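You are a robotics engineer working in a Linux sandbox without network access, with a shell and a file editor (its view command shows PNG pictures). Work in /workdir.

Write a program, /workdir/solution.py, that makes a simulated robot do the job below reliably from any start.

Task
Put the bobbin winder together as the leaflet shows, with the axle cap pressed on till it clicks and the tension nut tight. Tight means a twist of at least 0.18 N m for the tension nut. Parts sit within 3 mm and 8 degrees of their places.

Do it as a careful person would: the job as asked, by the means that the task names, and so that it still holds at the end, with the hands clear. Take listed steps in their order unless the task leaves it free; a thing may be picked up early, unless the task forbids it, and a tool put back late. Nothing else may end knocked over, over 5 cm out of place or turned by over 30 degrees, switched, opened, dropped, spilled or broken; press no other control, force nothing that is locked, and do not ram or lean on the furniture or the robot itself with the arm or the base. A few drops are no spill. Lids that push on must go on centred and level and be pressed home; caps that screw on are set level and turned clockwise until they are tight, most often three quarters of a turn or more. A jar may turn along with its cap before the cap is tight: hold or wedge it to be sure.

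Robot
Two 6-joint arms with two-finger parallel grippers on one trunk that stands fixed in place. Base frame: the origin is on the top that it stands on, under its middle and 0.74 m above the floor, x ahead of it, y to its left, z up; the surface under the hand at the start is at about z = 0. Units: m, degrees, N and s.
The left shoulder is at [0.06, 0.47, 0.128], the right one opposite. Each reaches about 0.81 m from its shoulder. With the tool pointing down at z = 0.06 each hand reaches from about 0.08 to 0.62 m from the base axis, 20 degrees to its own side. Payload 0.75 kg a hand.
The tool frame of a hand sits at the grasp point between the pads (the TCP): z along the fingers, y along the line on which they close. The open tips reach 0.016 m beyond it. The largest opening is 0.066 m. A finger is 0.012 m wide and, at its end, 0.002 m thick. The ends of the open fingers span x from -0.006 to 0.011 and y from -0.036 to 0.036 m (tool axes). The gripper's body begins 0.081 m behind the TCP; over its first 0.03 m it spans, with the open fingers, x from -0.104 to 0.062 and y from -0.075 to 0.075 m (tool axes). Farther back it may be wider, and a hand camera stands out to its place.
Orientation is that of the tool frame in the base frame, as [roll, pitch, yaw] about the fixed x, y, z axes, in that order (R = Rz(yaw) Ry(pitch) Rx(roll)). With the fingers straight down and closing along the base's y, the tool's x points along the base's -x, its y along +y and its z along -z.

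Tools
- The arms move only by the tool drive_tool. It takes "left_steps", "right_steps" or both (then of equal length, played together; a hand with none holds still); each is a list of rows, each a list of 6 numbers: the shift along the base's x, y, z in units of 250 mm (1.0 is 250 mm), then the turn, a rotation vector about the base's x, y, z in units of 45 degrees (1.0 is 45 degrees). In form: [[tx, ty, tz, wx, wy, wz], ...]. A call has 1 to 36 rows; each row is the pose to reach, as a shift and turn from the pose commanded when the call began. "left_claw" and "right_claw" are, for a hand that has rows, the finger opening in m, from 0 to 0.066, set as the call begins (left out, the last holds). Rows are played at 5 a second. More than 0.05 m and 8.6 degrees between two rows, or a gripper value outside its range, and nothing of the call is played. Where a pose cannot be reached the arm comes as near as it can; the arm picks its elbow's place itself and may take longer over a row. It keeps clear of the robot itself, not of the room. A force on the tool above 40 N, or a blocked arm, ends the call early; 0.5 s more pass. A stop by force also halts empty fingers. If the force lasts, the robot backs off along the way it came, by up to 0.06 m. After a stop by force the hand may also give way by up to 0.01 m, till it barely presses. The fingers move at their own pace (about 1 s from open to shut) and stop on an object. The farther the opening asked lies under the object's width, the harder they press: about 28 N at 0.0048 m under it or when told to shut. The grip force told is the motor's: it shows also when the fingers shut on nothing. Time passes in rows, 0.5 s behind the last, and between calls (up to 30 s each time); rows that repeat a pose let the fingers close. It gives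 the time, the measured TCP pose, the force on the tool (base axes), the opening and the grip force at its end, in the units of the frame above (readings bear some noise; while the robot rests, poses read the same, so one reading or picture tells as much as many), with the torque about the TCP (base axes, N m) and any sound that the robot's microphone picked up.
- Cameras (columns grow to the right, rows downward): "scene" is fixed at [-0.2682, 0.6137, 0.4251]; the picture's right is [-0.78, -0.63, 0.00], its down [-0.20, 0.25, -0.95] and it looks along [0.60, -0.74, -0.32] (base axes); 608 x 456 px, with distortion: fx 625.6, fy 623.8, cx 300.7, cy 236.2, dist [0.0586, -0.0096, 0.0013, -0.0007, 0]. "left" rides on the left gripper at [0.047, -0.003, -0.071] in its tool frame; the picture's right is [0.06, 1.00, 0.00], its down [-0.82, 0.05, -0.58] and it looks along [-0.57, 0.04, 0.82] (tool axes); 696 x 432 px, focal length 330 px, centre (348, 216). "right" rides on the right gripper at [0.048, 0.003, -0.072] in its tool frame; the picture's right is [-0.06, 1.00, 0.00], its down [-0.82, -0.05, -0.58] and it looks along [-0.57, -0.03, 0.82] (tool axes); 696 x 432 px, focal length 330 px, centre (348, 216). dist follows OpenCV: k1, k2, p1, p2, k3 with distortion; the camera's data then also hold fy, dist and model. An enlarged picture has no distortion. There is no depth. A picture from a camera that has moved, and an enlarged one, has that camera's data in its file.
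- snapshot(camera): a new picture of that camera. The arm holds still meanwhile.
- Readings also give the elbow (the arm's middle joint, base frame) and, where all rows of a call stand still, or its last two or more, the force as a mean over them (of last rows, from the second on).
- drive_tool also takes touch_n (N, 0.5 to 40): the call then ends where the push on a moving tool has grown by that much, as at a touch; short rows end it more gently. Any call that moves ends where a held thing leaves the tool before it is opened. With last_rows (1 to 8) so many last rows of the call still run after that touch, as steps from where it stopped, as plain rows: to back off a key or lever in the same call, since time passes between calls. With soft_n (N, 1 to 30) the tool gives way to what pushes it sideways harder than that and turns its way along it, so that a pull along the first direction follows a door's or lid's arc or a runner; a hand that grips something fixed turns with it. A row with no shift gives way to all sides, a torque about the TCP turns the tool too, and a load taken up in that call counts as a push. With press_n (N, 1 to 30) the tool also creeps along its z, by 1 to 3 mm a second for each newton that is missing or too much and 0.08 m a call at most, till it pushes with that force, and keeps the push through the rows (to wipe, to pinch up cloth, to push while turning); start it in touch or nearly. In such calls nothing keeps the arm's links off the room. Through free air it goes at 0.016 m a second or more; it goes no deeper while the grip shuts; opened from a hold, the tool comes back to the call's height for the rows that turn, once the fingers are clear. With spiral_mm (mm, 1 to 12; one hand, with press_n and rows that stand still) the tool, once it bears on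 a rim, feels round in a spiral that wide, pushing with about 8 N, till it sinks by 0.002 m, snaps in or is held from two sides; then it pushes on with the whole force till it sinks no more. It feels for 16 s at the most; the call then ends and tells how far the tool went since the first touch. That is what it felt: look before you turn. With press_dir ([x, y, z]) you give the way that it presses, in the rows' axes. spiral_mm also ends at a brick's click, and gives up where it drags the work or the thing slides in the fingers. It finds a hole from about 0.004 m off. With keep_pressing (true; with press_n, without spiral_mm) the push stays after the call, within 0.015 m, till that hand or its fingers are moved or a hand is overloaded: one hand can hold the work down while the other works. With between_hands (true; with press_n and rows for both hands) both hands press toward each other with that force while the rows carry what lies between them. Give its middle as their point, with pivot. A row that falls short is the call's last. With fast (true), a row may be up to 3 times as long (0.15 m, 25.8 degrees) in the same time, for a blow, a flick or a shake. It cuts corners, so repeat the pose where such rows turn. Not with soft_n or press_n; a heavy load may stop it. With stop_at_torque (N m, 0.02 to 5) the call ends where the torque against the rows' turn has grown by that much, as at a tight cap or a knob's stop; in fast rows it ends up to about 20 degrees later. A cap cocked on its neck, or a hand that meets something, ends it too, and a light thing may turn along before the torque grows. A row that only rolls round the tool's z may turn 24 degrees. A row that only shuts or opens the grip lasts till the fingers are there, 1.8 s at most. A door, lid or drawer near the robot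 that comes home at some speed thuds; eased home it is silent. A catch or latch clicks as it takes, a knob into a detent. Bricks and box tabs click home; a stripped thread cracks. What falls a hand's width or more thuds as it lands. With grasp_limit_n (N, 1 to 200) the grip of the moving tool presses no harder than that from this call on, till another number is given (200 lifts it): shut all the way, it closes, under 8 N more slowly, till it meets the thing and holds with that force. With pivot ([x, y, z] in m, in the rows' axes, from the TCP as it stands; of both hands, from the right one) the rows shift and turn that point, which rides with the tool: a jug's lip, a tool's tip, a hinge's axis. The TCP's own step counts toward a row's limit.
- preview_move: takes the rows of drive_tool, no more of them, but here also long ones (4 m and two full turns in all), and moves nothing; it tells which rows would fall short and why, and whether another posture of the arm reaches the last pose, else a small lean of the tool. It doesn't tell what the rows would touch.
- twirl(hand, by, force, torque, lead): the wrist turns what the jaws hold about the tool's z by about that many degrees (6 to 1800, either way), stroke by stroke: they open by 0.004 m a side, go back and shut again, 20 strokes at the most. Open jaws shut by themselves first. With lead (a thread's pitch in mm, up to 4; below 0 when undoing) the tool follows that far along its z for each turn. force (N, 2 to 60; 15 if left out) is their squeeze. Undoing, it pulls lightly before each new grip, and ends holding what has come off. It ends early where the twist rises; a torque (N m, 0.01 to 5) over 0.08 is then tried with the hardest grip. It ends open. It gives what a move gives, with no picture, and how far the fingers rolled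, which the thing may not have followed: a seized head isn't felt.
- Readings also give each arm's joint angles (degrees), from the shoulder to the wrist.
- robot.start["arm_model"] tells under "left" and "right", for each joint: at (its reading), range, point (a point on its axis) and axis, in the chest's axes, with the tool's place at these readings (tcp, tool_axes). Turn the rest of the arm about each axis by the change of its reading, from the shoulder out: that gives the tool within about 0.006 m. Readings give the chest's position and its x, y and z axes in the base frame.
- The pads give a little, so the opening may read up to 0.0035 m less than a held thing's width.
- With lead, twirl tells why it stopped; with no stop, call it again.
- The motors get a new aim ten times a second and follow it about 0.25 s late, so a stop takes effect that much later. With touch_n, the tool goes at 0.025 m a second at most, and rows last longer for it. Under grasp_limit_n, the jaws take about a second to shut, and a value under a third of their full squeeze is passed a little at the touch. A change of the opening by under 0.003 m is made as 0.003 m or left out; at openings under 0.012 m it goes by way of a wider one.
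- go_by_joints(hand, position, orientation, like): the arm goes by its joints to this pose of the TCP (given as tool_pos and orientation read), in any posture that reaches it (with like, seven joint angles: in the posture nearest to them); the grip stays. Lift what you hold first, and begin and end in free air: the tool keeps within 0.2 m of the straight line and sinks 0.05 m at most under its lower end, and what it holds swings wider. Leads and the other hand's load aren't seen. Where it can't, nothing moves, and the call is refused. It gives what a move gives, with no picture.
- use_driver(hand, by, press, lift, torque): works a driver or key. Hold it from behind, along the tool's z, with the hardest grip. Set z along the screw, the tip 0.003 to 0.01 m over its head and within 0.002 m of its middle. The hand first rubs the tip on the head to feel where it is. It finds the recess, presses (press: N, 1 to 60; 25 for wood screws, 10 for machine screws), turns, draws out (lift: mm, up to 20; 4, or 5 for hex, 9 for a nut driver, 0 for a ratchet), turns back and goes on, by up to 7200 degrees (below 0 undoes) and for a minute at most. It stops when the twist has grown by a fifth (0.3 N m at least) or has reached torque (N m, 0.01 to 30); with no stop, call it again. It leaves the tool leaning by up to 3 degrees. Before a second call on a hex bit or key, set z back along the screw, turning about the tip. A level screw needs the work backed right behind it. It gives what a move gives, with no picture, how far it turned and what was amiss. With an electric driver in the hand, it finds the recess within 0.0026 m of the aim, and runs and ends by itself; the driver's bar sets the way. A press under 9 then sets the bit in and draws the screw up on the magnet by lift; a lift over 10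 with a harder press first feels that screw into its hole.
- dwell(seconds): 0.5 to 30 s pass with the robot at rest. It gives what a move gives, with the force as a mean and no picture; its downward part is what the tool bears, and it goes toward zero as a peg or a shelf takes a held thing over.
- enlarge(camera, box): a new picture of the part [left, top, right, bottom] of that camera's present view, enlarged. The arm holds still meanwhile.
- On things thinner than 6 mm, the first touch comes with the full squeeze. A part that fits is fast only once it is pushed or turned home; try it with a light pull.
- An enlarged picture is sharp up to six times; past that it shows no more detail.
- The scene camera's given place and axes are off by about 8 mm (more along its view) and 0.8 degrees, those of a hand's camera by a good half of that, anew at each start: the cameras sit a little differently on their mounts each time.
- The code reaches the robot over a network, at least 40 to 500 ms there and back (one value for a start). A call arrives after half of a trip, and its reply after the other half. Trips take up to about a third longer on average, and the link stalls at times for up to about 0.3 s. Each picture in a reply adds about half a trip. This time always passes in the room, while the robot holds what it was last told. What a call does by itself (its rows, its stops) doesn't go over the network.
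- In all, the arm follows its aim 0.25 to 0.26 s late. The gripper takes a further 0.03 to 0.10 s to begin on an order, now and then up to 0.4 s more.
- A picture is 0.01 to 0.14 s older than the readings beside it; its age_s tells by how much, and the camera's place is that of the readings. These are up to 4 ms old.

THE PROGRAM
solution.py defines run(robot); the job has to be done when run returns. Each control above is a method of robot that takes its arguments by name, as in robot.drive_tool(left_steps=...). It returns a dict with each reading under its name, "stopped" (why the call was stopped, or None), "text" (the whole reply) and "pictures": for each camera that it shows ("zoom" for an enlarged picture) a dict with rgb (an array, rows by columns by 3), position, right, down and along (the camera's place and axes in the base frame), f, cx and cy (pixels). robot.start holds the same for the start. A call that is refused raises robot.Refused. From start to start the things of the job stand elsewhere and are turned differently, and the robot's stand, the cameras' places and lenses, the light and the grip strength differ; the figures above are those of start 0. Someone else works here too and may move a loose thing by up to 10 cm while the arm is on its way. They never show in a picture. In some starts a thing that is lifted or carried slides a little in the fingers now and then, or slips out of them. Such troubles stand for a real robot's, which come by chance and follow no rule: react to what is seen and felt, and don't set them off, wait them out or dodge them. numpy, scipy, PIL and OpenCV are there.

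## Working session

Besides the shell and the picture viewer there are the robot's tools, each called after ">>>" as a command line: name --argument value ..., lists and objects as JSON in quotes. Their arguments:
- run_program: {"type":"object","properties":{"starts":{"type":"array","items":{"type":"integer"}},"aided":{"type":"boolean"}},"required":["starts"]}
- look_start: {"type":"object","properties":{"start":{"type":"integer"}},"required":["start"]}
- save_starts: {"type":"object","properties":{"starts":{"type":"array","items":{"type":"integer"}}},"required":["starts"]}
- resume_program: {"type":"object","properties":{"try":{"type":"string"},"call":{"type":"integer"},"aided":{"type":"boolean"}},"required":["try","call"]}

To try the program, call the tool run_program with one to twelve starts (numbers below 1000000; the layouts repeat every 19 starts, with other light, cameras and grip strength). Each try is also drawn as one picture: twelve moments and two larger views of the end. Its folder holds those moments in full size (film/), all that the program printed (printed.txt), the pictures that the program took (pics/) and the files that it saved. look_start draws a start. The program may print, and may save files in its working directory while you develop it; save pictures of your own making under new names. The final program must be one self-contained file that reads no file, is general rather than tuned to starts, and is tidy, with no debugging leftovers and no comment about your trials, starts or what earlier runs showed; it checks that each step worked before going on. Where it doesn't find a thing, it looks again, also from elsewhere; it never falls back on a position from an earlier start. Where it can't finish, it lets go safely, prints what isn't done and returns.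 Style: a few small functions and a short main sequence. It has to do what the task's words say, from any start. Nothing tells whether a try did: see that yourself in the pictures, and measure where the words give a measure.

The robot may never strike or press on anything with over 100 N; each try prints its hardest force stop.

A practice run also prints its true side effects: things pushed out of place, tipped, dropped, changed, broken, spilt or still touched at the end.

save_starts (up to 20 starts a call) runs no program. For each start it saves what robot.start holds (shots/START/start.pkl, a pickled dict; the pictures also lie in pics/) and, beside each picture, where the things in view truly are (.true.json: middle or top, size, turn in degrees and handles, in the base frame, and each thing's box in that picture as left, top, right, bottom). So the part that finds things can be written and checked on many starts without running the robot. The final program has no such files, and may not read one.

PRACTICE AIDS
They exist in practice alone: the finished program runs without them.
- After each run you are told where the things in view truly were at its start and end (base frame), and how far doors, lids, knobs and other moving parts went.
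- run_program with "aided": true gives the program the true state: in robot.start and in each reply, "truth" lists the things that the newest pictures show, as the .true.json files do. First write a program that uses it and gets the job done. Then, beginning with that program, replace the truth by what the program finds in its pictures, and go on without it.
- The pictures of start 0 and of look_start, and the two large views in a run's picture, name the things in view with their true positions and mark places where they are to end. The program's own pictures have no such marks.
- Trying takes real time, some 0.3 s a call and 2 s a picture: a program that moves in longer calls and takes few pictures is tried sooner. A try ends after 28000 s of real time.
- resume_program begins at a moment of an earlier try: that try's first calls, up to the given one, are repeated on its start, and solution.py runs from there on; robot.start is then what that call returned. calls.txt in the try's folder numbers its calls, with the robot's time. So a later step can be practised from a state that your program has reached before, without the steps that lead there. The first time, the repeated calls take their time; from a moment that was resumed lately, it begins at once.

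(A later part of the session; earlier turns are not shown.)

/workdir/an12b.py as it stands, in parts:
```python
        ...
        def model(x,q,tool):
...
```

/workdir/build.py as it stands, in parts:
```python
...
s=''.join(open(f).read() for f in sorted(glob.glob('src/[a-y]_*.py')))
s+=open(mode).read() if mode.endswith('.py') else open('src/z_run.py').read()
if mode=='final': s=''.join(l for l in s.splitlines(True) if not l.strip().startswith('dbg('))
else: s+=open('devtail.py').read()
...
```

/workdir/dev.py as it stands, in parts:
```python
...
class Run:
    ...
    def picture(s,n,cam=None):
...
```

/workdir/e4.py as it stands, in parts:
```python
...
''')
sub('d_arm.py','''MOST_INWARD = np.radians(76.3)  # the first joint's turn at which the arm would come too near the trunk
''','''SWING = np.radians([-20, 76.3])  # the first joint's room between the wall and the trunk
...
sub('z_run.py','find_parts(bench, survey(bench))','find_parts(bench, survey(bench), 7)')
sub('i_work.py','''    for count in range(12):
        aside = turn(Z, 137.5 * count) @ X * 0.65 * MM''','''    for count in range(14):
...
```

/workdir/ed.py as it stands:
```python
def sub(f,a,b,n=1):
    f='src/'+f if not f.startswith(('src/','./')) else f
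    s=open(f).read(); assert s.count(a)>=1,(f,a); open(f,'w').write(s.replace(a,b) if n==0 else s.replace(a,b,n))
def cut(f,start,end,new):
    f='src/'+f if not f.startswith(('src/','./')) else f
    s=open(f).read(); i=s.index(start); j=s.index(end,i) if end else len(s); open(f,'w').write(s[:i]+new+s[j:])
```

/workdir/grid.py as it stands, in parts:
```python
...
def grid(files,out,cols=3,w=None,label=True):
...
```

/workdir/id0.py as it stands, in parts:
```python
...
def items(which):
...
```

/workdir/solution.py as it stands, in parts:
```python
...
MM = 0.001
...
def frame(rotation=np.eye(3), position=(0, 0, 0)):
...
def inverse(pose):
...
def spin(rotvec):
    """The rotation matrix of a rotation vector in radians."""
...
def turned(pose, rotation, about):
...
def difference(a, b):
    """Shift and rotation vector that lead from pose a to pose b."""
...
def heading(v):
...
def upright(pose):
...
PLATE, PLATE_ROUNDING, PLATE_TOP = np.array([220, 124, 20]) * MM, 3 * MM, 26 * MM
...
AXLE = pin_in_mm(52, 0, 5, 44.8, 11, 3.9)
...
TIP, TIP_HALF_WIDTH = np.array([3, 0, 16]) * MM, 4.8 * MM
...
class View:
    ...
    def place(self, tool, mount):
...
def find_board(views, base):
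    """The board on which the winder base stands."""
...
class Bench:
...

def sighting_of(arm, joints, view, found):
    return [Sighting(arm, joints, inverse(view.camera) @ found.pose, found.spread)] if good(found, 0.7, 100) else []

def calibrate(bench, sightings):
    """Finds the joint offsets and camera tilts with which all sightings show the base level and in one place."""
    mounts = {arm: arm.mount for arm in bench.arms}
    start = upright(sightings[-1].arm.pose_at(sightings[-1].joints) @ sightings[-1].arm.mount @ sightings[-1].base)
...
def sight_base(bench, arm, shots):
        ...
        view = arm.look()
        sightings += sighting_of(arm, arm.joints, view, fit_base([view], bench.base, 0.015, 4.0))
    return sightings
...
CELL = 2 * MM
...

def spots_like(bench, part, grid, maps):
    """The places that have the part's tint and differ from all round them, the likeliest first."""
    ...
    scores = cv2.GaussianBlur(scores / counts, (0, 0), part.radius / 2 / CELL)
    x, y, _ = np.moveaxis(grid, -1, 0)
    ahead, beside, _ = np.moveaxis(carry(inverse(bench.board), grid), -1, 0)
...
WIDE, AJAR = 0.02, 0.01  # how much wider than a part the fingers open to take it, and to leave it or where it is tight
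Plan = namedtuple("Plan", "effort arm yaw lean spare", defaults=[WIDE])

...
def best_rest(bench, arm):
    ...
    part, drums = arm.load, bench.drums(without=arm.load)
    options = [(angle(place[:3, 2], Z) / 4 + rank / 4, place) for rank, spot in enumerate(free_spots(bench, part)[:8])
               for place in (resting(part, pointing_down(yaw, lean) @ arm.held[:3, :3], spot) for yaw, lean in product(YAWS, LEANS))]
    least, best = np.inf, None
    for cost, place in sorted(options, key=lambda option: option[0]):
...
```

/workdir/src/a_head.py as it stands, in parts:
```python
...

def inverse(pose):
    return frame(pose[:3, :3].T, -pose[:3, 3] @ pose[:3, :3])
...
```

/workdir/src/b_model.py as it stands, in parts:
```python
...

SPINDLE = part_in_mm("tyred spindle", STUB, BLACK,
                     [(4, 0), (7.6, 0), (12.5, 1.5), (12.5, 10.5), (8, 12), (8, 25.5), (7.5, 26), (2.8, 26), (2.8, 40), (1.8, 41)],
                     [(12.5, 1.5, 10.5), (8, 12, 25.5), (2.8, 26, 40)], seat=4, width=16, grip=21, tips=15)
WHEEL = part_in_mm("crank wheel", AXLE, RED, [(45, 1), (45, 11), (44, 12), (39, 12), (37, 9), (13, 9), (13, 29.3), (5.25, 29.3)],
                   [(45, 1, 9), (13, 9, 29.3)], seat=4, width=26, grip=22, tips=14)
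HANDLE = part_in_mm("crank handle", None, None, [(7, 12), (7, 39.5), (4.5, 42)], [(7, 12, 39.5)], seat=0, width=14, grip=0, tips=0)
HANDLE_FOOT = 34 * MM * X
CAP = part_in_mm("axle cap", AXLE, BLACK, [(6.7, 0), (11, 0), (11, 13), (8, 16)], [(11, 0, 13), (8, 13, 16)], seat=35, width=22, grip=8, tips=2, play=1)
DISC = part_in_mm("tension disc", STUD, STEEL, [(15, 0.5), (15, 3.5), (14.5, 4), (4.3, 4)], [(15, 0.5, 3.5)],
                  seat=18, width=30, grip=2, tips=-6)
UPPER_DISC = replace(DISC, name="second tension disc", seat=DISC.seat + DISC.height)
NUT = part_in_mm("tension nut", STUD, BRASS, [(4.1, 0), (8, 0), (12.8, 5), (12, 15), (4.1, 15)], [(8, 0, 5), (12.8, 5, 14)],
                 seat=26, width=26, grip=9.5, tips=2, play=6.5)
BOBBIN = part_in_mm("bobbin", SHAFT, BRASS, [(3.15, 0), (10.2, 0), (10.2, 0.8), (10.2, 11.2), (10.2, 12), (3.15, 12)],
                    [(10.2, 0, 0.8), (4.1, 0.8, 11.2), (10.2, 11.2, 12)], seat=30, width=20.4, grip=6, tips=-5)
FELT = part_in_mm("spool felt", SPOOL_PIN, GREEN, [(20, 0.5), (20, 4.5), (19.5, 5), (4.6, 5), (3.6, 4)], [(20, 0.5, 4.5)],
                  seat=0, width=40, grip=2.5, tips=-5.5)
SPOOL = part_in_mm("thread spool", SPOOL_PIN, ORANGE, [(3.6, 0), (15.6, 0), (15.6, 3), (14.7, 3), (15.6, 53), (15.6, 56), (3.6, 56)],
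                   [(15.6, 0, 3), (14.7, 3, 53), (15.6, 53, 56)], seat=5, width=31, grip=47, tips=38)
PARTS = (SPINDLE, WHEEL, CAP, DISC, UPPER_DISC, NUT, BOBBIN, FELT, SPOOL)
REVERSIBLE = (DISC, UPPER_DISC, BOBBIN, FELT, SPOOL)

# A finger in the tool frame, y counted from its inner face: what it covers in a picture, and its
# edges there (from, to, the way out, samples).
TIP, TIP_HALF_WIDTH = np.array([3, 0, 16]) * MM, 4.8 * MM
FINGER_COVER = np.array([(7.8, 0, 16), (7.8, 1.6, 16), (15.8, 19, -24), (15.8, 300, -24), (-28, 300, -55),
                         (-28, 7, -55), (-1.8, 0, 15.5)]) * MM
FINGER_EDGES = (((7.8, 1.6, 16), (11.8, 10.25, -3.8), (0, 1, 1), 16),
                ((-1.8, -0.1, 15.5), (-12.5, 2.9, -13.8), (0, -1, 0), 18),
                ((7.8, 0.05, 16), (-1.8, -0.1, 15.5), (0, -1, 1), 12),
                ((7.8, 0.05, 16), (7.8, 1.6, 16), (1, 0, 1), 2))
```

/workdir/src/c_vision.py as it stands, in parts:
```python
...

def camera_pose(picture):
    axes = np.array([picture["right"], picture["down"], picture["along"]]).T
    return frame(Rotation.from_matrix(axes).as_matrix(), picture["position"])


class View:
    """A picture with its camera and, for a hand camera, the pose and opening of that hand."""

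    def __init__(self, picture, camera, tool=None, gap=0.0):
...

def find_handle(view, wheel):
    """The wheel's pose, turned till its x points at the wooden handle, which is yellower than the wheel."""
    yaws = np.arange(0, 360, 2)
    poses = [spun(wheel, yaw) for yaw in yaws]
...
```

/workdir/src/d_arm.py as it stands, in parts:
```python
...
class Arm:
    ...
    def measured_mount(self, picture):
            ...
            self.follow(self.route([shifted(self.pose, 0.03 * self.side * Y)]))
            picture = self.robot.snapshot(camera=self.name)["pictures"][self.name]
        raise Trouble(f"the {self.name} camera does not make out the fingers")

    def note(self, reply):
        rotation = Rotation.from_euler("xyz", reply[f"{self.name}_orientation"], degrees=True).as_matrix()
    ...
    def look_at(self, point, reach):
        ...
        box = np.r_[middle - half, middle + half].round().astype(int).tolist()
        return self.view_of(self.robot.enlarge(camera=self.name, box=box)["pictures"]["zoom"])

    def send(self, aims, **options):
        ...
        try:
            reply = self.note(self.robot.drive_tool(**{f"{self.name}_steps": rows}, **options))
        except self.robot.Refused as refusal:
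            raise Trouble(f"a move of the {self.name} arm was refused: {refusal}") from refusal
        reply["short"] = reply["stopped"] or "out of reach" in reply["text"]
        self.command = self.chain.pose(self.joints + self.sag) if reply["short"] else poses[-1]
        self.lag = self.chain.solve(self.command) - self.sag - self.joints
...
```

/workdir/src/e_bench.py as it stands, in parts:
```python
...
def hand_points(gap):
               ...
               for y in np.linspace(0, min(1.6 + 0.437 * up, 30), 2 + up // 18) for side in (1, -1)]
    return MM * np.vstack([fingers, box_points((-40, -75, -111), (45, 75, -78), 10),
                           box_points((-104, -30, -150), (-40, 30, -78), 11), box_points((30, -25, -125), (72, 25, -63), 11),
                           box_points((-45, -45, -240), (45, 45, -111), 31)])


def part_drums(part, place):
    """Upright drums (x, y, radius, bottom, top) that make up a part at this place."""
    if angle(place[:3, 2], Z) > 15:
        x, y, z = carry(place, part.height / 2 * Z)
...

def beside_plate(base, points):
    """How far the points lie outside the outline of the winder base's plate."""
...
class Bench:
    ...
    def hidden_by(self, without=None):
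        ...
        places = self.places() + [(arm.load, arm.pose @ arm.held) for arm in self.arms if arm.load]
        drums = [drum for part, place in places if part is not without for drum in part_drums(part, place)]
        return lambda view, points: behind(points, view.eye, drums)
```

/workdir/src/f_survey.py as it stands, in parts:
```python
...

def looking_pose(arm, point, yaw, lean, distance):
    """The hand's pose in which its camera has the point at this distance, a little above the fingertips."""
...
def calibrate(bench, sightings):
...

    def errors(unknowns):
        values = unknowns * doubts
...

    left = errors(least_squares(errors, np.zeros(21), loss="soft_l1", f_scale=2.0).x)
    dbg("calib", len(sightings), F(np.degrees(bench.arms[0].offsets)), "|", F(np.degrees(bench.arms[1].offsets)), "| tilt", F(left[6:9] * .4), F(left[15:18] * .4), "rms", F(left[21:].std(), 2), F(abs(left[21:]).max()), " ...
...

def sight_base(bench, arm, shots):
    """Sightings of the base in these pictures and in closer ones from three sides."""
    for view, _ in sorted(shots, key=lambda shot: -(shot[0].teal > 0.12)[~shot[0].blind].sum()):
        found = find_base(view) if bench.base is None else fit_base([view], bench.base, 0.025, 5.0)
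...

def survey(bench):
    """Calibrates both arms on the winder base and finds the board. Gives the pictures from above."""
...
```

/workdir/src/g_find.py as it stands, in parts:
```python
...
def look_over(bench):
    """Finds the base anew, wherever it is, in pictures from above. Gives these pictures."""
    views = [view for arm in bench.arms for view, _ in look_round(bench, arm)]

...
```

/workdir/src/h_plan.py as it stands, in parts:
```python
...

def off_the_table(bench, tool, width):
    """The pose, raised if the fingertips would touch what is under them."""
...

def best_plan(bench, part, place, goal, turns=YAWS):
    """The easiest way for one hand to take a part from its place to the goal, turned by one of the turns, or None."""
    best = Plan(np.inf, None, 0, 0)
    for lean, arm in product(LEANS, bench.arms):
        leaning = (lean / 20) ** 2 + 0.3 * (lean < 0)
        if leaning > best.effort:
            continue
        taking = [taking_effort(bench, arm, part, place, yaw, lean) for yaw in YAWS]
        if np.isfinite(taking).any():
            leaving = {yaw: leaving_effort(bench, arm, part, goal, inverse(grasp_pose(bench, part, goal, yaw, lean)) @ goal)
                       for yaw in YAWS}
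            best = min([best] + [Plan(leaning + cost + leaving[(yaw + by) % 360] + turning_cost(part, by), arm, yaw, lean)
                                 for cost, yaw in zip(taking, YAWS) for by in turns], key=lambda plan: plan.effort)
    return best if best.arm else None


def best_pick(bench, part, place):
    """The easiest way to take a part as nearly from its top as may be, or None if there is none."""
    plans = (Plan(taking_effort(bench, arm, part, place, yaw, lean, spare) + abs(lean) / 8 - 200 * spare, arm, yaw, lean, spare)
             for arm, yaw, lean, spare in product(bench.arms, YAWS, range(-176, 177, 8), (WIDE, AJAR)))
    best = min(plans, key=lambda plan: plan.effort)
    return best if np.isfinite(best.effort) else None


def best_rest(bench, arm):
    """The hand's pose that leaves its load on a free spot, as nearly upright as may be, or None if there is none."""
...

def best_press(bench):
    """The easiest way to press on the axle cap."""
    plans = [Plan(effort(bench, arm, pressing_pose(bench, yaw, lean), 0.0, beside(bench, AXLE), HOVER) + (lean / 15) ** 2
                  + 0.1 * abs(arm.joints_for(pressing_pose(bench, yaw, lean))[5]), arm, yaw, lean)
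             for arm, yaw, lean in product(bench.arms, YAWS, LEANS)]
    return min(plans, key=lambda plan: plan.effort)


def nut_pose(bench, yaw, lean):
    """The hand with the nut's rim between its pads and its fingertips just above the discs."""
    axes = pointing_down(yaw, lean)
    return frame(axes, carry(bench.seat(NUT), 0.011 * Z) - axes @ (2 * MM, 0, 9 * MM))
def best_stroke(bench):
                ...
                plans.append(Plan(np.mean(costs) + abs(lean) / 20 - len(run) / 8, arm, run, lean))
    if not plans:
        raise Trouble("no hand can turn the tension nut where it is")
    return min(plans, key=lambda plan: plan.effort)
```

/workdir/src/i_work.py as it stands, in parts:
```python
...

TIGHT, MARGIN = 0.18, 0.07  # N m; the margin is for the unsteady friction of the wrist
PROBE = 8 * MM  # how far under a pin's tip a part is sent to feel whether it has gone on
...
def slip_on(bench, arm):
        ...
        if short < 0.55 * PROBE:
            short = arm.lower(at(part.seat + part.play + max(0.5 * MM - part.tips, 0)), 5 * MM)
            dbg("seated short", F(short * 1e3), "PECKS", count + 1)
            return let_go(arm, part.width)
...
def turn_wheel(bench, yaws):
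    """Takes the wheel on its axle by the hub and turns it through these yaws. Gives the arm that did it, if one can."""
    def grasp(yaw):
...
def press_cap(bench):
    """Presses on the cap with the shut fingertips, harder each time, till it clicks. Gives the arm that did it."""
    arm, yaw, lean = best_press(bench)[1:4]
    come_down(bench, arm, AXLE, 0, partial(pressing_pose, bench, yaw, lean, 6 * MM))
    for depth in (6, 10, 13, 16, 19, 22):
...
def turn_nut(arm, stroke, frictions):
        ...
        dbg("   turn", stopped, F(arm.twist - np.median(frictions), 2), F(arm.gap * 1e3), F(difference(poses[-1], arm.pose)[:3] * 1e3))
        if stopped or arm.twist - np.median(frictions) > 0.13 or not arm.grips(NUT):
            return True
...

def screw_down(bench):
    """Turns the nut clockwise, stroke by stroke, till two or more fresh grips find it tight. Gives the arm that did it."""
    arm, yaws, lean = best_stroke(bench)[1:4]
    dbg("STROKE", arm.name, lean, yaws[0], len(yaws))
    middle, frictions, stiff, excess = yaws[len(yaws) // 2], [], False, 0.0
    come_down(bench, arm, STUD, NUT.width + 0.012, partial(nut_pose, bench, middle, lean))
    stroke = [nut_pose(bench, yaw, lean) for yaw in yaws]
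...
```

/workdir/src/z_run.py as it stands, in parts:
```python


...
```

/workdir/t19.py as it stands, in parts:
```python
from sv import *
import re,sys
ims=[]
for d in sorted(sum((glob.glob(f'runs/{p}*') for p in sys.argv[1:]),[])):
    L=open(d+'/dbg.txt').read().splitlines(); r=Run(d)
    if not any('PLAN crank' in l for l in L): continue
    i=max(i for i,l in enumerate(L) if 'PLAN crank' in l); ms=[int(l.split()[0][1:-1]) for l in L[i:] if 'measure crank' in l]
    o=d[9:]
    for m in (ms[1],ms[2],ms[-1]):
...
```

```bash
cd /workdir && mv src/h_plan.py src/f_plan.tmp && mv src/g_find.py src/h_find.py && mv src/f_survey.py src/g_survey.py && mv src/f_plan.tmp src/f_plan.py && python3 - <<'EOF'
from ed import *
# one door to the robot
sub('d_arm.py','''    def note(self, reply):''','''    def ask(self, control, **arguments):
        try:
            return getattr(self.robot, control)(**arguments)
        except self.robot.Refused as refusal:
            raise Trouble(f"{control} was refused for the {self.name} arm: {refusal}") from refusal

    def note(self, reply):''')
sub('d_arm.py','''        try:
            reply = self.note(self.robot.drive_tool(**{f"{self.name}_steps": rows}, **options))
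        except self.robot.Refused as refusal:
            raise Trouble(f"a move of the {self.name} arm was refused: {refusal}") from refusal
''','''        reply = self.note(self.ask("drive_tool", **{f"{self.name}_steps": rows}, **options))
''')
sub('d_arm.py','self.robot.snapshot(camera=self.name)','self.ask("snapshot", camera=self.name)',0)
sub('d_arm.py','self.robot.enlarge(camera=self.name, box=box)','self.ask("enlarge", camera=self.name, box=box)')
# board
cut('g_survey.py','def survey(bench):',None,'''def sight_board(bench, views):
    """Finds the board in these pictures from above or in new ones. Gives the pictures that show it."""
    for _ in range(3):
        board = find_board(views, bench.base)
        if good(board, 0.5, 150):
            bench.board = upright(board.pose)
            dbg("board", F(bench.board[:3, 3] * 1e3), F(heading(bench.board[:3, 0])), F(board.share, 2))
            return views
        views = views_from_above(bench)
    raise Trouble("the board was not found")


def survey(bench):
    """Calibrates both arms on the winder base and finds the board. Gives the pictures from above."""
    shots, sightings = {}, []
    for arm in bench.arms * 3:
        if sum(sighting.arm is arm for sighting in sightings) < 3:
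            shots[arm] = look_round(bench, arm)
            sightings += sight_base(bench, arm, shots[arm])
    if not all(sum(sighting.arm is arm for sighting in sightings) >= 2 for arm in bench.arms):
        raise Trouble("the winder base was not found")
    calibrate(bench, sightings)
    for arm in bench.arms:
        for view, joints in shots[arm]:
            view.place(arm.pose_at(joints), arm.mount)
    return sight_board(bench, [view for arm in bench.arms for view, _ in shots[arm]])
''')
sub('g_survey.py','''def looking_pose(''','''def views_from_above(bench):
    return [view for arm in bench.arms for view, _ in look_round(bench, arm)]


def looking_pose(''')
sub('h_find.py','views = [view for arm in bench.arms for view, _ in look_round(bench, arm)]','views = views_from_above(bench)')
cut('g_survey.py','    left = errors(least_squares','\n\ndef sight_base','''    solution = least_squares(errors, np.zeros(21), loss="soft_l1", f_scale=2.0)
    adopt(solution.x * doubts)
    dbg("calib", len(sightings), F(np.degrees(bench.arms[0].offsets)), "|", F(np.degrees(bench.arms[1].offsets)), "rms", F(solution.fun[21:].std(), 2), F(abs(solution.fun[21:]).max()), "base", F(bench.base[:3, 3] * 1e3), F(heading(bench.base[:3, 0])))
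''')
cut('g_survey.py','    def errors(unknowns):','    solution = least','''    def adopt(values):
        for arm, own in zip(bench.arms, values[:18].reshape(2, 9)):
            arm.offsets, arm.mount = own[:6], turned(mounts[arm], spin(own[6:]), TIP)
        bench.base = frame(spin(values[20] * Z) @ start[:3, :3], (*(start[:2, 3] + values[18:20]), PLATE_TOP))

    def errors(unknowns):
        adopt(unknowns * doubts)
        return np.concatenate([unknowns] + [weight @ difference(bench.base, arm.pose_at(joints) @ arm.mount @ base)
                                            for weight, (arm, joints, base, _) in zip(weights, sightings)])

''')
cut('f_plan.py','def best_press','def nut_pose','''def best_press(bench):
    """The easiest way to press on the axle cap."""
    drums, plans = beside(bench, AXLE), []
    for arm, yaw, lean in product(bench.arms, YAWS, LEANS):
        tool = pressing_pose(bench, yaw, lean)
        cost = effort(bench, arm, tool, 0.0, drums, HOVER) + (lean / 15) ** 2 + 0.1 * abs(arm.joints_for(tool)[5])
        plans.append(Plan(cost, arm, yaw, lean))
    return easiest(plans)


''')
sub('f_plan.py','''def off_the_table(''','''def easiest(plans):
    """The plan with the least effort, or None if there is none that can be done."""
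    return min((plan for plan in plans if np.isfinite(plan.effort)), key=lambda plan: plan.effort, default=None)


def off_the_table(''')
sub('f_plan.py','''    if not plans:
        raise Trouble("no hand can turn the tension nut where it is")
    return min(plans, key=lambda plan: plan.effort)''','''    return easiest(plans)''')
cut('f_plan.py','def best_plan','def best_rest','''def best_plan(bench, part, place, goal, turns=YAWS):
    """The easiest way for one hand to take a part from its place to the goal, turned by one of the turns."""
    plans = []
    for lean, arm in product(LEANS, bench.arms):
        leaning = (lean / 20) ** 2 + 0.3 * (lean < 0)
        if any(plan.effort < leaning for plan in plans):
            continue
        taking = {yaw: taking_effort(bench, arm, part, place, yaw, lean) for yaw in YAWS}
        if np.isfinite(min(taking.values())):
            holds = {yaw: inverse(grasp_pose(bench, part, goal, yaw, lean)) @ goal for yaw in YAWS}
            leaving = {yaw: leaving_effort(bench, arm, part, goal, held) for yaw, held in holds.items()}
            plans += [Plan(leaning + taking[yaw] + leaving[(yaw + by) % 360] + turning_cost(part, by), arm, yaw, lean)
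                      for yaw, by in product(YAWS, turns)]
    return easiest(plans)


def best_pick(bench, part, place):
    """The easiest way to take a part as nearly from its top as may be."""
    ways = product(bench.arms, YAWS, range(-176, 177, 8), (WIDE, AJAR))
    return easiest(Plan(taking_effort(bench, arm, part, place, yaw, lean, spare) + abs(lean) / 8 - 200 * spare,
                        arm, yaw, lean, spare) for arm, yaw, lean, spare in ways)


''')
sub('i_work.py','''    arm, yaw, lean = best_press(bench)[1:4]
''','''    plan = best_press(bench)
    if plan is None:
        raise Trouble("no hand can press the axle cap where it is")
    arm, yaw, lean = plan.arm, plan.yaw, plan.lean
''')
sub('i_work.py','''    arm, yaws, lean = best_stroke(bench)[1:4]
''','''    plan = best_stroke(bench)
    if plan is None:
        raise Trouble("no hand can turn the tension nut where it is")
    arm, yaws, lean = plan.arm, plan.yaw, plan.lean
''')
sub('i_work.py','''            short = arm.lower(at(part.seat + part.play + max(0.5 * MM - part.tips, 0)), 5 * MM)
            dbg("seated short", F(short * 1e3), "PECKS", count + 1)''','''            arm.lower(at(part.seat + part.play + max(0.5 * MM - part.tips, 0)), 5 * MM)
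            dbg("seated short", F((arm.pose - at(part.seat + part.play + max(0.5 * MM - part.tips, 0)))[2, 3] * 1e3), "PECKS", count + 1)''')
sub('./build.py',"if mode=='final': s=''.join(l for l in s.splitlines(True) if not l.strip().startswith('dbg('))","import re\ns=re.sub(r'\\n+(# -{20})',r'\\n\\n\\n\\1',s)\nif mode=='final': s=''.join(l for l in s.splitlines(True) if not l.strip().startswith('dbg('))")
EOF
python3 build.py final && awk 'length>120{print FILENAME":"FNR": "length}' solution.py | wc -l; grep -v "dbg(" src/*.py | awk -F: '{l=$0; sub(/^[^:]*:/,"",l); if(length(l)>120) print}' | cut -c5-
```

```text
1725 lines
28
b_model.py:                     [(4, 0), (7.6, 0), (12.5, 1.5), (12.5, 10.5), (8, 12), (8, 25.5), (7.5, 26), (2.8, 26), (2.8, 40), (1.8, 41)],
b_model.py:WHEEL = part_in_mm("crank wheel", AXLE, RED, [(45, 1), (45, 11), (44, 12), (39, 12), (37, 9), (13, 9), (13, 29.3), (5.25, 29.3)],
b_model.py:HANDLE = part_in_mm("crank handle", None, None, [(7, 12), (7, 39.5), (4.5, 42)], [(7, 12, 39.5)], seat=0, width=14, grip=0, tips=0)
b_model.py:CAP = part_in_mm("axle cap", AXLE, BLACK, [(6.7, 0), (11, 0), (11, 13), (8, 16)], [(11, 0, 13), (8, 13, 16)], seat=35, width=22, grip=8, tips=2, play=1)
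b_model.py:NUT = part_in_mm("tension nut", STUD, BRASS, [(4.1, 0), (8, 0), (12.8, 5), (12, 15), (4.1, 15)], [(8, 0, 5), (12.8, 5, 14)],
b_model.py:FELT = part_in_mm("spool felt", SPOOL_PIN, GREEN, [(20, 0.5), (20, 4.5), (19.5, 5), (4.6, 5), (3.6, 4)], [(20, 0.5, 4.5)],
b_model.py:SPOOL = part_in_mm("thread spool", SPOOL_PIN, ORANGE, [(3.6, 0), (15.6, 0), (15.6, 3), (14.7, 3), (15.6, 53), (15.6, 56), (3.6, 56)],
c_vision.py:            pose = moved(pose, np.linalg.solve(stiffness, prior @ difference(pose, guess) - slopes.T @ (weights * errors)))
c_vision.py:    found = best_of(fit_base([view], frame(turn(Z, yaw), middle), 0.02, 5.0, fitted, hidden) for yaw in range(0, 360, 10))
c_vision.py:    starts = [frame(position=pose[:3, 3] * [1, 1, 0]) for view in views for pose in search(view, board_outline, guess, 0.16, 0, 0.005)]
c_vision.py:    return best_of(fit(views, board_outline, start, (30, 20, 12, 8, 4), start, (0.1, 0.1, MM), (0.1, 0.1, 10)) for start in starts)
c_vision.py:    found = best_of(map(fitted, [guess] + search(view, outline, guess, 2.5 * np.max(shift), 2 * np.min(shift), step, hidden)))
c_vision.py:    return [standing] + [fit_part(view, part, found.pose, 3 * MM, 8.0, hidden) for found in sorted(fits, key=merit)[-5:]]
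d_arm.py:        self.tool = frame(Rotation.from_matrix(np.transpose(model["tool_axes"])).as_matrix(), carry(chest, model["tcp"]))
d_arm.py:            way = (frame(self.pose_at(first + share * change)[:3, :3], start + share * shift) for share in np.arange(1, count + 1) / count)
d_arm.py:        return any(self.drive(rows, free=False, **options)["stopped"] for rows in np.array_split(path, len(path) // 25 + 1))
e_bench.py:                           box_points((-104, -30, -150), (-40, 30, -78), 11), box_points((30, -25, -125), (72, 25, -63), 11),
e_bench.py:        return drums + [drum for part, place in self.places() if part is not without for drum in part_drums(part, place)]
e_bench.py:        """How far the hand keeps from these drums, the table, the plate, the leaflet and whatever lies beside the board."""
f_plan.py:    cost = effort(bench, arm, tool, min(part.width + spare, OPEN), drums + part_drums(part, place)[len(part.drums):], HOVER)
f_plan.py:               for place in (resting(part, pointing_down(yaw, lean) @ arm.held[:3, :3], spot) for yaw, lean in product(YAWS, LEANS))]
f_plan.py:                + 0.1 * abs(arm.joints_for(tool)[5] - arm.joints[5]) - base_in_sight(bench, arm, shifted(tool, 0.1 * Z)) / 150)
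g_survey.py:    sightings = [s for view, joints in shots for s in sighting_of(arm, joints, view, fit_base([view], bench.base, 0.015, 4.0))]
h_find.py:        return fit_base(views, frame(turn(Z, yaw), (*guess[:2, 3], PLATE_TOP)), shift, (0.1, 0.1, 3.0), bench.fitted, bench.hidden_by())
h_find.py:    known = [(x, y, radius + 2 * MM, 0, top) for part, place in bench.places() for x, y, radius, _, top in part_drums(part, place)]
h_find.py:        around = [np.where(np.roll(shown, step, (0, 1)), np.linalg.norm(tints - np.roll(tints, step, (0, 1)), axis=2), 0.08)
h_find.py:        sure = [(merit(found), view, part, found) for _, part, found in new if found.share > 0.72 and angle(found.pose[:3, 2], Z) < 8]
i_work.py:    """Turns the nut clockwise, stroke by stroke, till two or more fresh grips find it tight. Gives the arm that did it."""
```

```bash
cd /workdir && python3 - <<'EOF'
from ed import *
cut('b_model.py','SPINDLE = part_in_mm','PARTS = (','''SPINDLE = part_in_mm(
    "tyred spindle", STUB, BLACK, seat=4, width=16, grip=21, tips=15,
    rings=[(4, 0), (7.6, 0), (12.5, 1.5), (12.5, 10.5), (8, 12), (8, 25.5), (7.5, 26), (2.8, 26), (2.8, 40), (1.8, 41)],
    drums=[(12.5, 1.5, 10.5), (8, 12, 25.5), (2.8, 26, 40)])
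WHEEL = part_in_mm(
    "crank wheel", AXLE, RED, seat=4, width=26, grip=22, tips=14,
    rings=[(45, 1), (45, 11), (44, 12), (39, 12), (37, 9), (13, 9), (13, 29.3), (5.25, 29.3)],
    drums=[(45, 1, 9), (13, 9, 29.3)])
HANDLE = part_in_mm(
    "crank handle", None, None, seat=0, width=14, grip=0, tips=0,
    rings=[(7, 12), (7, 39.5), (4.5, 42)], drums=[(7, 12, 39.5)])
HANDLE_FOOT = 34 * MM * X
CAP = part_in_mm(
    "axle cap", AXLE, BLACK, seat=35, width=22, grip=8, tips=2, play=1,
    rings=[(6.7, 0), (11, 0), (11, 13), (8, 16)], drums=[(11, 0, 13), (8, 13, 16)])
DISC = part_in_mm(
    "tension disc", STUD, STEEL, seat=18, width=30, grip=2, tips=-6,
    rings=[(15, 0.5), (15, 3.5), (14.5, 4), (4.3, 4)], drums=[(15, 0.5, 3.5)])
UPPER_DISC = replace(DISC, name="second tension disc", seat=DISC.seat + DISC.height)
NUT = part_in_mm(
    "tension nut", STUD, BRASS, seat=26, width=26, grip=9.5, tips=2, play=6.5,
    rings=[(4.1, 0), (8, 0), (12.8, 5), (12, 15), (4.1, 15)], drums=[(8, 0, 5), (12.8, 5, 14)])
BOBBIN = part_in_mm(
    "bobbin", SHAFT, BRASS, seat=30, width=20.4, grip=6, tips=-5,
    rings=[(3.15, 0), (10.2, 0), (10.2, 0.8), (10.2, 11.2), (10.2, 12), (3.15, 12)],
    drums=[(10.2, 0, 0.8), (4.1, 0.8, 11.2), (10.2, 11.2, 12)])
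FELT = part_in_mm(
    "spool felt", SPOOL_PIN, GREEN, seat=0, width=40, grip=2.5, tips=-5.5,
    rings=[(20, 0.5), (20, 4.5), (19.5, 5), (4.6, 5), (3.6, 4)], drums=[(20, 0.5, 4.5)])
SPOOL = part_in_mm(
    "thread spool", SPOOL_PIN, ORANGE, seat=5, width=31, grip=47, tips=38,
    rings=[(3.6, 0), (15.6, 0), (15.6, 3), (14.7, 3), (15.6, 53), (15.6, 56), (3.6, 56)],
    drums=[(15.6, 0, 3), (14.7, 3, 53), (15.6, 53, 56)])
''')
sub('c_vision.py','''            pose = moved(pose, np.linalg.solve(stiffness, prior @ difference(pose, guess) - slopes.T @ (weights * errors)))
''','''            pull = prior @ difference(pose, guess) - slopes.T @ (weights * errors)
            pose = moved(pose, np.linalg.solve(stiffness, pull))
''')
sub('c_vision.py','''    found = best_of(fit_base([view], frame(turn(Z, yaw), middle), 0.02, 5.0, fitted, hidden) for yaw in range(0, 360, 10))
''','''    guesses = (frame(turn(Z, yaw), middle) for yaw in range(0, 360, 10))
    found = best_of(fit_base([view], guess, 0.02, 5.0, fitted, hidden) for guess in guesses)
''')
cut('c_vision.py','    starts = [frame(position=pose[:3, 3] * [1, 1, 0])','\n\ndef find_handle','''    poses = [pose for view in views for pose in search(view, board_outline, guess, 0.16, 0, 0.005)]
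    return best_of(fit(views, board_outline, start, (30, 20, 12, 8, 4), start, (0.1, 0.1, MM), (0.1, 0.1, 10))
                   for start in (frame(position=pose[:3, 3] * [1, 1, 0]) for pose in poses))
''')
sub('c_vision.py','''    found = best_of(map(fitted, [guess] + search(view, outline, guess, 2.5 * np.max(shift), 2 * np.min(shift), step, hidden)))
''','''    starts = [guess] + search(view, outline, guess, 2.5 * np.max(shift), 2 * np.min(shift), step, hidden)
    found = best_of(map(fitted, starts))
''')
sub('c_vision.py','''    return [standing] + [fit_part(view, part, found.pose, 3 * MM, 8.0, hidden) for found in sorted(fits, key=merit)[-5:]]''','''    lying = [fit_part(view, part, found.pose, 3 * MM, 8.0, hidden) for found in sorted(fits, key=merit)[-5:]]
    return [standing] + lying''')
sub('d_arm.py','''        self.tool = frame(Rotation.from_matrix(np.transpose(model["tool_axes"])).as_matrix(), carry(chest, model["tcp"]))
''','''        self.tool = frame_along(model["tool_axes"], carry(chest, model["tcp"]))
''')
cut('c_vision.py','def camera_pose','\n\nclass View','''def camera_pose(picture):
    return frame_along([picture["right"], picture["down"], picture["along"]], picture["position"])
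''')
sub('a_head.py','''def inverse(pose):''','''def frame_along(axes, position):
    """The pose with these x, y and z axes, made exactly square."""
    return frame(Rotation.from_matrix(np.transpose(axes)).as_matrix(), position)


def inverse(pose):''')
sub('d_arm.py','''            way = (frame(self.pose_at(first + share * change)[:3, :3], start + share * shift) for share in np.arange(1, count + 1) / count)
''','''            way = (frame(self.pose_at(first + share * change)[:3, :3], start + share * shift)
                   for share in np.arange(1, count + 1) / count)
''')
sub('d_arm.py','''        return any(self.drive(rows, free=False, **options)["stopped"] for rows in np.array_split(path, len(path) // 25 + 1))
''','''        calls = np.array_split(path, len(path) // 25 + 1)
        return any(self.drive(rows, free=False, **options)["stopped"] for rows in calls)
''')
cut('e_bench.py','    return MM * np.vstack([fingers','\n\ndef part_drums','''    return MM * np.vstack([fingers,
                           box_points((-40, -75, -111), (45, 75, -78), 10),
                           box_points((-104, -30, -150), (-40, 30, -78), 11),
                           box_points((30, -25, -125), (72, 25, -63), 11),
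                           box_points((-45, -45, -240), (45, 45, -111), 31)])
''')
sub('e_bench.py','''        return drums + [drum for part, place in self.places() if part is not without for drum in part_drums(part, place)]''','''        return drums + drums_of(self.places(), without)''')
sub('e_bench.py','''        drums = [drum for part, place in places if part is not without for drum in part_drums(part, place)]
''','''        drums = drums_of(places, without)
''')
sub('e_bench.py','''def beside_plate(''','''def drums_of(places, without=None):
    return [drum for part, place in places if part is not without for drum in part_drums(part, place)]


def beside_plate(''')
sub('e_bench.py','''"""How far the hand keeps from these drums, the table, the plate, the leaflet and whatever lies beside the board."""''','''"""How far the hand keeps from these drums, the table, the plate, the leaflet and things beside the board."""''')
sub('f_plan.py','''    cost = effort(bench, arm, tool, min(part.width + spare, OPEN), drums + part_drums(part, place)[len(part.drums):], HOVER)
''','''    handle = part_drums(part, place)[len(part.drums):]
    cost = effort(bench, arm, tool, min(part.width + spare, OPEN), drums + handle, HOVER)
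''')
cut('f_plan.py','    options = [(angle(place[:3, 2], Z) / 4','    least, best = np.inf','''    rotations = [pointing_down(yaw, lean) @ arm.held[:3, :3] for yaw, lean in product(YAWS, LEANS)]
    options = [(angle(rotation[:, 2], Z) / 4 + rank / 4, resting(part, rotation, spot))
               for rank, spot in enumerate(free_spots(bench, part)[:8]) for rotation in rotations]
''')
sub('f_plan.py','''                + 0.1 * abs(arm.joints_for(tool)[5] - arm.joints[5]) - base_in_sight(bench, arm, shifted(tool, 0.1 * Z)) / 150)''','''                + 0.1 * abs(arm.joints_for(tool)[5] - arm.joints[5])
                - base_in_sight(bench, arm, shifted(tool, 0.1 * Z)) / 150)''')
cut('g_survey.py','def sighting_of','\n\ndef calibrate','''def sighting_of(bench, arm, view, joints):
    """A list with the sighting of the base in this picture, or an empty one."""
    found = fit_base([view], bench.base, 0.015, 4.0)
    return [Sighting(arm, joints, inverse(view.camera) @ found.pose, found.spread)] if good(found, 0.7, 100) else []
''')
sub('g_survey.py','''    sightings = [s for view, joints in shots for s in sighting_of(arm, joints, view, fit_base([view], bench.base, 0.015, 4.0))]
''','''    sightings = [sighting for shot in shots for sighting in sighting_of(bench, arm, *shot)]
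''')
sub('g_survey.py','''        sightings += sighting_of(arm, arm.joints, view, fit_base([view], bench.base, 0.015, 4.0))''','''        sightings += sighting_of(bench, arm, view, arm.joints)''')
sub('h_find.py','''        return fit_base(views, frame(turn(Z, yaw), (*guess[:2, 3], PLATE_TOP)), shift, (0.1, 0.1, 3.0), bench.fitted, bench.hidden_by())
''','''        level = frame(turn(Z, yaw), (*guess[:2, 3], PLATE_TOP))
        return fit_base(views, level, shift, (0.1, 0.1, 3.0), bench.fitted, bench.hidden_by())
''')
sub('h_find.py','''for part, place in bench.places() for x, y, radius, _, top in part_drums(part, place)]''','''for x, y, radius, _, top in drums_of(bench.places())]''')
cut('h_find.py','def spots_like','    x, y, _ = np.moveaxis(grid','''def likeness(part, maps, reach):
    """For each point of the table, how much it has the part's tint and differs from all that is so many cells away."""
    scores, counts = 0.0, 0.5
    for tints, shown in maps:
        around = [np.where(np.roll(shown, step, (0, 1)),
                           np.linalg.norm(tints - np.roll(tints, step, (0, 1)), axis=2), 0.08)
                  for step in circle(0, reach, 16)[:, :2].round().astype(int)]
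        contrast = np.partition(around, 1, axis=0)[1]
        unlike = np.min([np.linalg.norm(tints - tint, axis=2) for tint in part.tints], axis=0)
        scores += shown * contrast / (contrast + 0.12) / (1 + (unlike / 0.22) ** 4)
        counts += shown
    return scores / counts


def spots_like(bench, part, grid, maps):
    """The places where the part may be, the likeliest first."""
    reach = (part.size + 8 * MM) / CELL
    scores = cv2.GaussianBlur(np.zeros(grid.shape[:2]) + likeness(part, maps, reach), (0, 0), part.radius / 2 / CELL)
''')
sub('h_find.py','''        sure = [(merit(found), view, part, found) for _, part, found in new if found.share > 0.72 and angle(found.pose[:3, 2], Z) < 8]
''','''        sure = [(merit(found), view, part, found) for _, part, found in new
                if found.share > 0.72 and angle(found.pose[:3, 2], Z) < 8]
''')
cut('i_work.py','def screw_down',None,'''def grip_anew(arm, stroke):
    """Turns the open fingers back to the stroke's start and shuts them on the nut. Gives the wrist's friction."""
    reached = min(range(len(stroke)), key=lambda k: angle(stroke[k][:3, 1], arm.pose[:3, 1]))
    if abs(difference(stroke[reached], arm.pose)[:3]).max() > 8 * MM:
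        raise Trouble("the fingers have come off the tension nut")
    arm.follow([arm.joints_for(pose) for pose in stroke[reached::-1]])
    friction = -arm.twist
    arm.settle(stroke[0], 0.8 * MM)
    arm.set_gap(0)
    dbg("stroke", F(difference(stroke[0], arm.pose)[:3] * 1e3), F(friction, 2), F(arm.gap * 1e3))
    if not arm.grips(NUT):
        raise Trouble("the fingers missed the tension nut")
    return friction


def screw_down(bench):
    """Turns the nut clockwise, stroke by stroke, till two or more fresh grips find it tight. Gives the arm used."""
    plan = best_stroke(bench)
    if plan is None:
        raise Trouble("no hand can turn the tension nut where it is")
    arm, yaws, lean = plan.arm, plan.yaw, plan.lean
    dbg("STROKE", arm.name, lean, yaws[0], len(yaws))
    come_down(bench, arm, STUD, ROUND_NUT, partial(nut_pose, bench, yaws[len(yaws) // 2], lean))
    stroke = [nut_pose(bench, yaw, lean) for yaw in yaws]
    steps = [nut_pose(bench, yaws[0] - by, lean) for by in range(6, 34, 3)]
    frictions, stiff, excess = [], False, 0.0
    for _ in range(14 + 400 // len(yaws)):
        frictions.append(grip_anew(arm, stroke))
        if stiff:
            twist = holding_twist(arm, steps, np.median(frictions))
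            stiff, excess = twist > STIFF, excess + np.clip(twist - TIGHT, 0, MARGIN)
        else:
            stiff, excess = turn_nut(arm, stroke[1:], frictions), 0.0
        if excess > 1.9 * MARGIN:
            let_go(arm, NUT.width)
            return arm
        arm.ease()
        arm.set_gap(ROUND_NUT)
    raise Trouble("the tension nut does not come tight")
''')
sub('i_work.py','np.median(frictions) > 0.13 or','np.median(frictions) > STIFF or')
sub('i_work.py','''TIGHT, MARGIN = 0.18, 0.07  # N m; the margin''','''STIFF, TIGHT, MARGIN = 0.13, 0.18, 0.07  # N m; the margin''')
sub('i_work.py','Gives the arm that did it, if one can.','Gives the arm used, if any can.')
sub('i_work.py','Gives the arm that did it.','Gives the arm used.',0)
sub('f_plan.py','NUT.width + 0.012','ROUND_NUT')
sub('f_plan.py','Plan = namedtuple','ROUND_NUT = NUT.width + 0.012  # the opening with which they turn back round the nut\nPlan = namedtuple')
EOF
python3 build.py final && awk 'length>120{print FNR": "length}' solution.py; cat > lint.py <<'EOF'
import ast,re,collections,builtins
s=open('solution.py').read(); t=ast.parse(s)
names=collections.Counter(n.id for n in ast.walk(t) if isinstance(n,ast.Name) and isinstance(n.ctx,ast.Load))
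attrs=collections.Counter(n.attr for n in ast.walk(t) if isinstance(n,ast.Attribute) and isinstance(n.ctx,ast.Load))
top=set()
for n in t.body:
    if isinstance(n,(ast.FunctionDef,ast.ClassDef)): top.add(n.name)
    elif isinstance(n,(ast.Import,ast.ImportFrom)): top|={a.asname or a.name for a in n.names}
    elif isinstance(n,ast.Assign): top|={m.id for x in n.targets for m in ast.walk(x) if isinstance(m,ast.Name)}
print('unused top',[n for n in top if not names[n]])
for c in t.body:
    if isinstance(c,ast.ClassDef): print(c.name,'unused methods',[f.name for f in c.body if isinstance(f,ast.FunctionDef) and not attrs[f.name] and f.name!='__init__'])
print('attrs only stored',{n.attr for n in ast.walk(t) if isinstance(n,ast.Attribute) and isinstance(n.ctx,ast.Store) and not attrs[n.attr]})
L=[]
for f in [f for n in t.body for f in ([n] if isinstance(n,ast.FunctionDef) else n.body if isinstance(n,ast.ClassDef) else []) if isinstance(f,ast.FunctionDef)]:
    st={n.id for n in ast.walk(f) if isinstance(n,ast.Name) and isinstance(n.ctx,ast.Store)}|{a.arg for a in ast.walk(f) if isinstance(a,ast.arg)}|{g.name for g in ast.walk(f) if isinstance(g,(ast.FunctionDef,ast.ExceptHandler))}
    ld={n.id for n in ast.walk(f) if isinstance(n,ast.Name) and isinstance(n.ctx,ast.Load)}
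    if st-ld-{'_',f.name,'self',None}: print(f.name,'unused',st-ld-{'_',f.name,'self',None})
    if ld-st-top-set(dir(builtins)): print(f.name,'UNDEFINED',ld-st-top-set(dir(builtins)))
    if (st-{f.name})&top: print(f.name,'shadows',(st-{f.name})&top)
    L.append((f.end_lineno-f.lineno+1,f.name))
print(len(L),sorted(L)[-8:])
EOF
python3 lint.py
```

```text
1776 lines
unused top []
Part unused methods []
View unused methods ['on_level']
Trouble unused methods []
Chain unused methods []
Arm unused methods []
Bench unused methods []
attrs only stored set()
board_outline unused {'eye'}
nearest_edges shadows {'beside'}
search shadows {'beside'}
fit_fingers unused {'eye'}
clearance shadows {'beside'}
best_stroke shadows {'run'}
spots_like shadows {'beside'}
170 [(20, 'calibrate'), (21, 'identify'), (21, 'nearest_edges'), (21, 'place_on_pin'), (23, 'screw_down'), (25, 'slip_on'), (28, 'fit'), (28, 'take')]
```

```bash
cd /workdir && python3 build.py final && python3 lint.py; wc -l solution.py; grep -n "on_level\|beside\b" src/*.py
```

```text
1776 lines
unused top []
Part unused methods []
View unused methods ['on_level']
Trouble unused methods []
Chain unused methods []
Arm unused methods []
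Bench unused methods []
attrs only stored set()
board_outline unused {'eye'}
nearest_edges shadows {'beside'}
search shadows {'beside'}
fit_fingers unused {'eye'}
clearance shadows {'beside'}
best_stroke shadows {'run'}
spots_like shadows {'beside'}
170 [(20, 'calibrate'), (21, 'identify'), (21, 'nearest_edges'), (21, 'place_on_pin'), (23, 'screw_down'), (25, 'slip_on'), (28, 'fit'), (28, 'take')]
1776 solution.py
src/b_model.py:13:    tints are the colours that it may have beside the grey board: how much redder, yellower and lighter.
src/c_vision.py:30:    def on_level(self, pixels, height):
src/c_vision.py:183:    beside = (normals[:, ::-1] * [-1, 1])[:, None]
src/c_vision.py:186:        return 2 * gaussian_filter1d(sum(sample(image, lines + k * beside) for k in (-1.5, 0, 1.5)) / 3, 1.6, 1, 1)
src/c_vision.py:279:    """The poses with the most edge support, within span beside the given one and rise along the ray."""
src/c_vision.py:284:    beside = unit(np.cross(view.camera[:3, 1], ray))
src/c_vision.py:287:    shifts = grid @ (step * np.array([beside, np.cross(ray, beside), 5 * ray]))
src/e_bench.py:88:        """How far the hand keeps from these drums, the table, the plate, the leaflet and things beside the board."""
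src/e_bench.py:93:        ahead, beside, up = carry(inverse(self.board), high).T
src/e_bench.py:94:        to_leaflet = np.maximum(BOARD[0] / 2 + LEAFLET_GAP + LEAFLET_SLOPE * up - ahead, abs(beside) - LEAFLET_SIDE)
src/e_bench.py:95:        to_clutter = np.maximum(BOARD[1] / 2 + 0.09 - abs(beside), up - 0.12)
src/f_plan.py:58:def beside(bench, pin):
src/f_plan.py:166:    drums, plans = beside(bench, AXLE), []
src/f_plan.py:182:    yaws, drums, plans = np.arange(360, 0, -7.5), beside(bench, STUD), []
src/h_find.py:136:    ahead, beside, _ = np.moveaxis(carry(inverse(bench.board), grid), -1, 0)
src/h_find.py:137:    scores[(ahead > BOARD[0] / 2 + 0.01) | (abs(beside) > 0.39) | (x < 0.01)] *= 0.35
```

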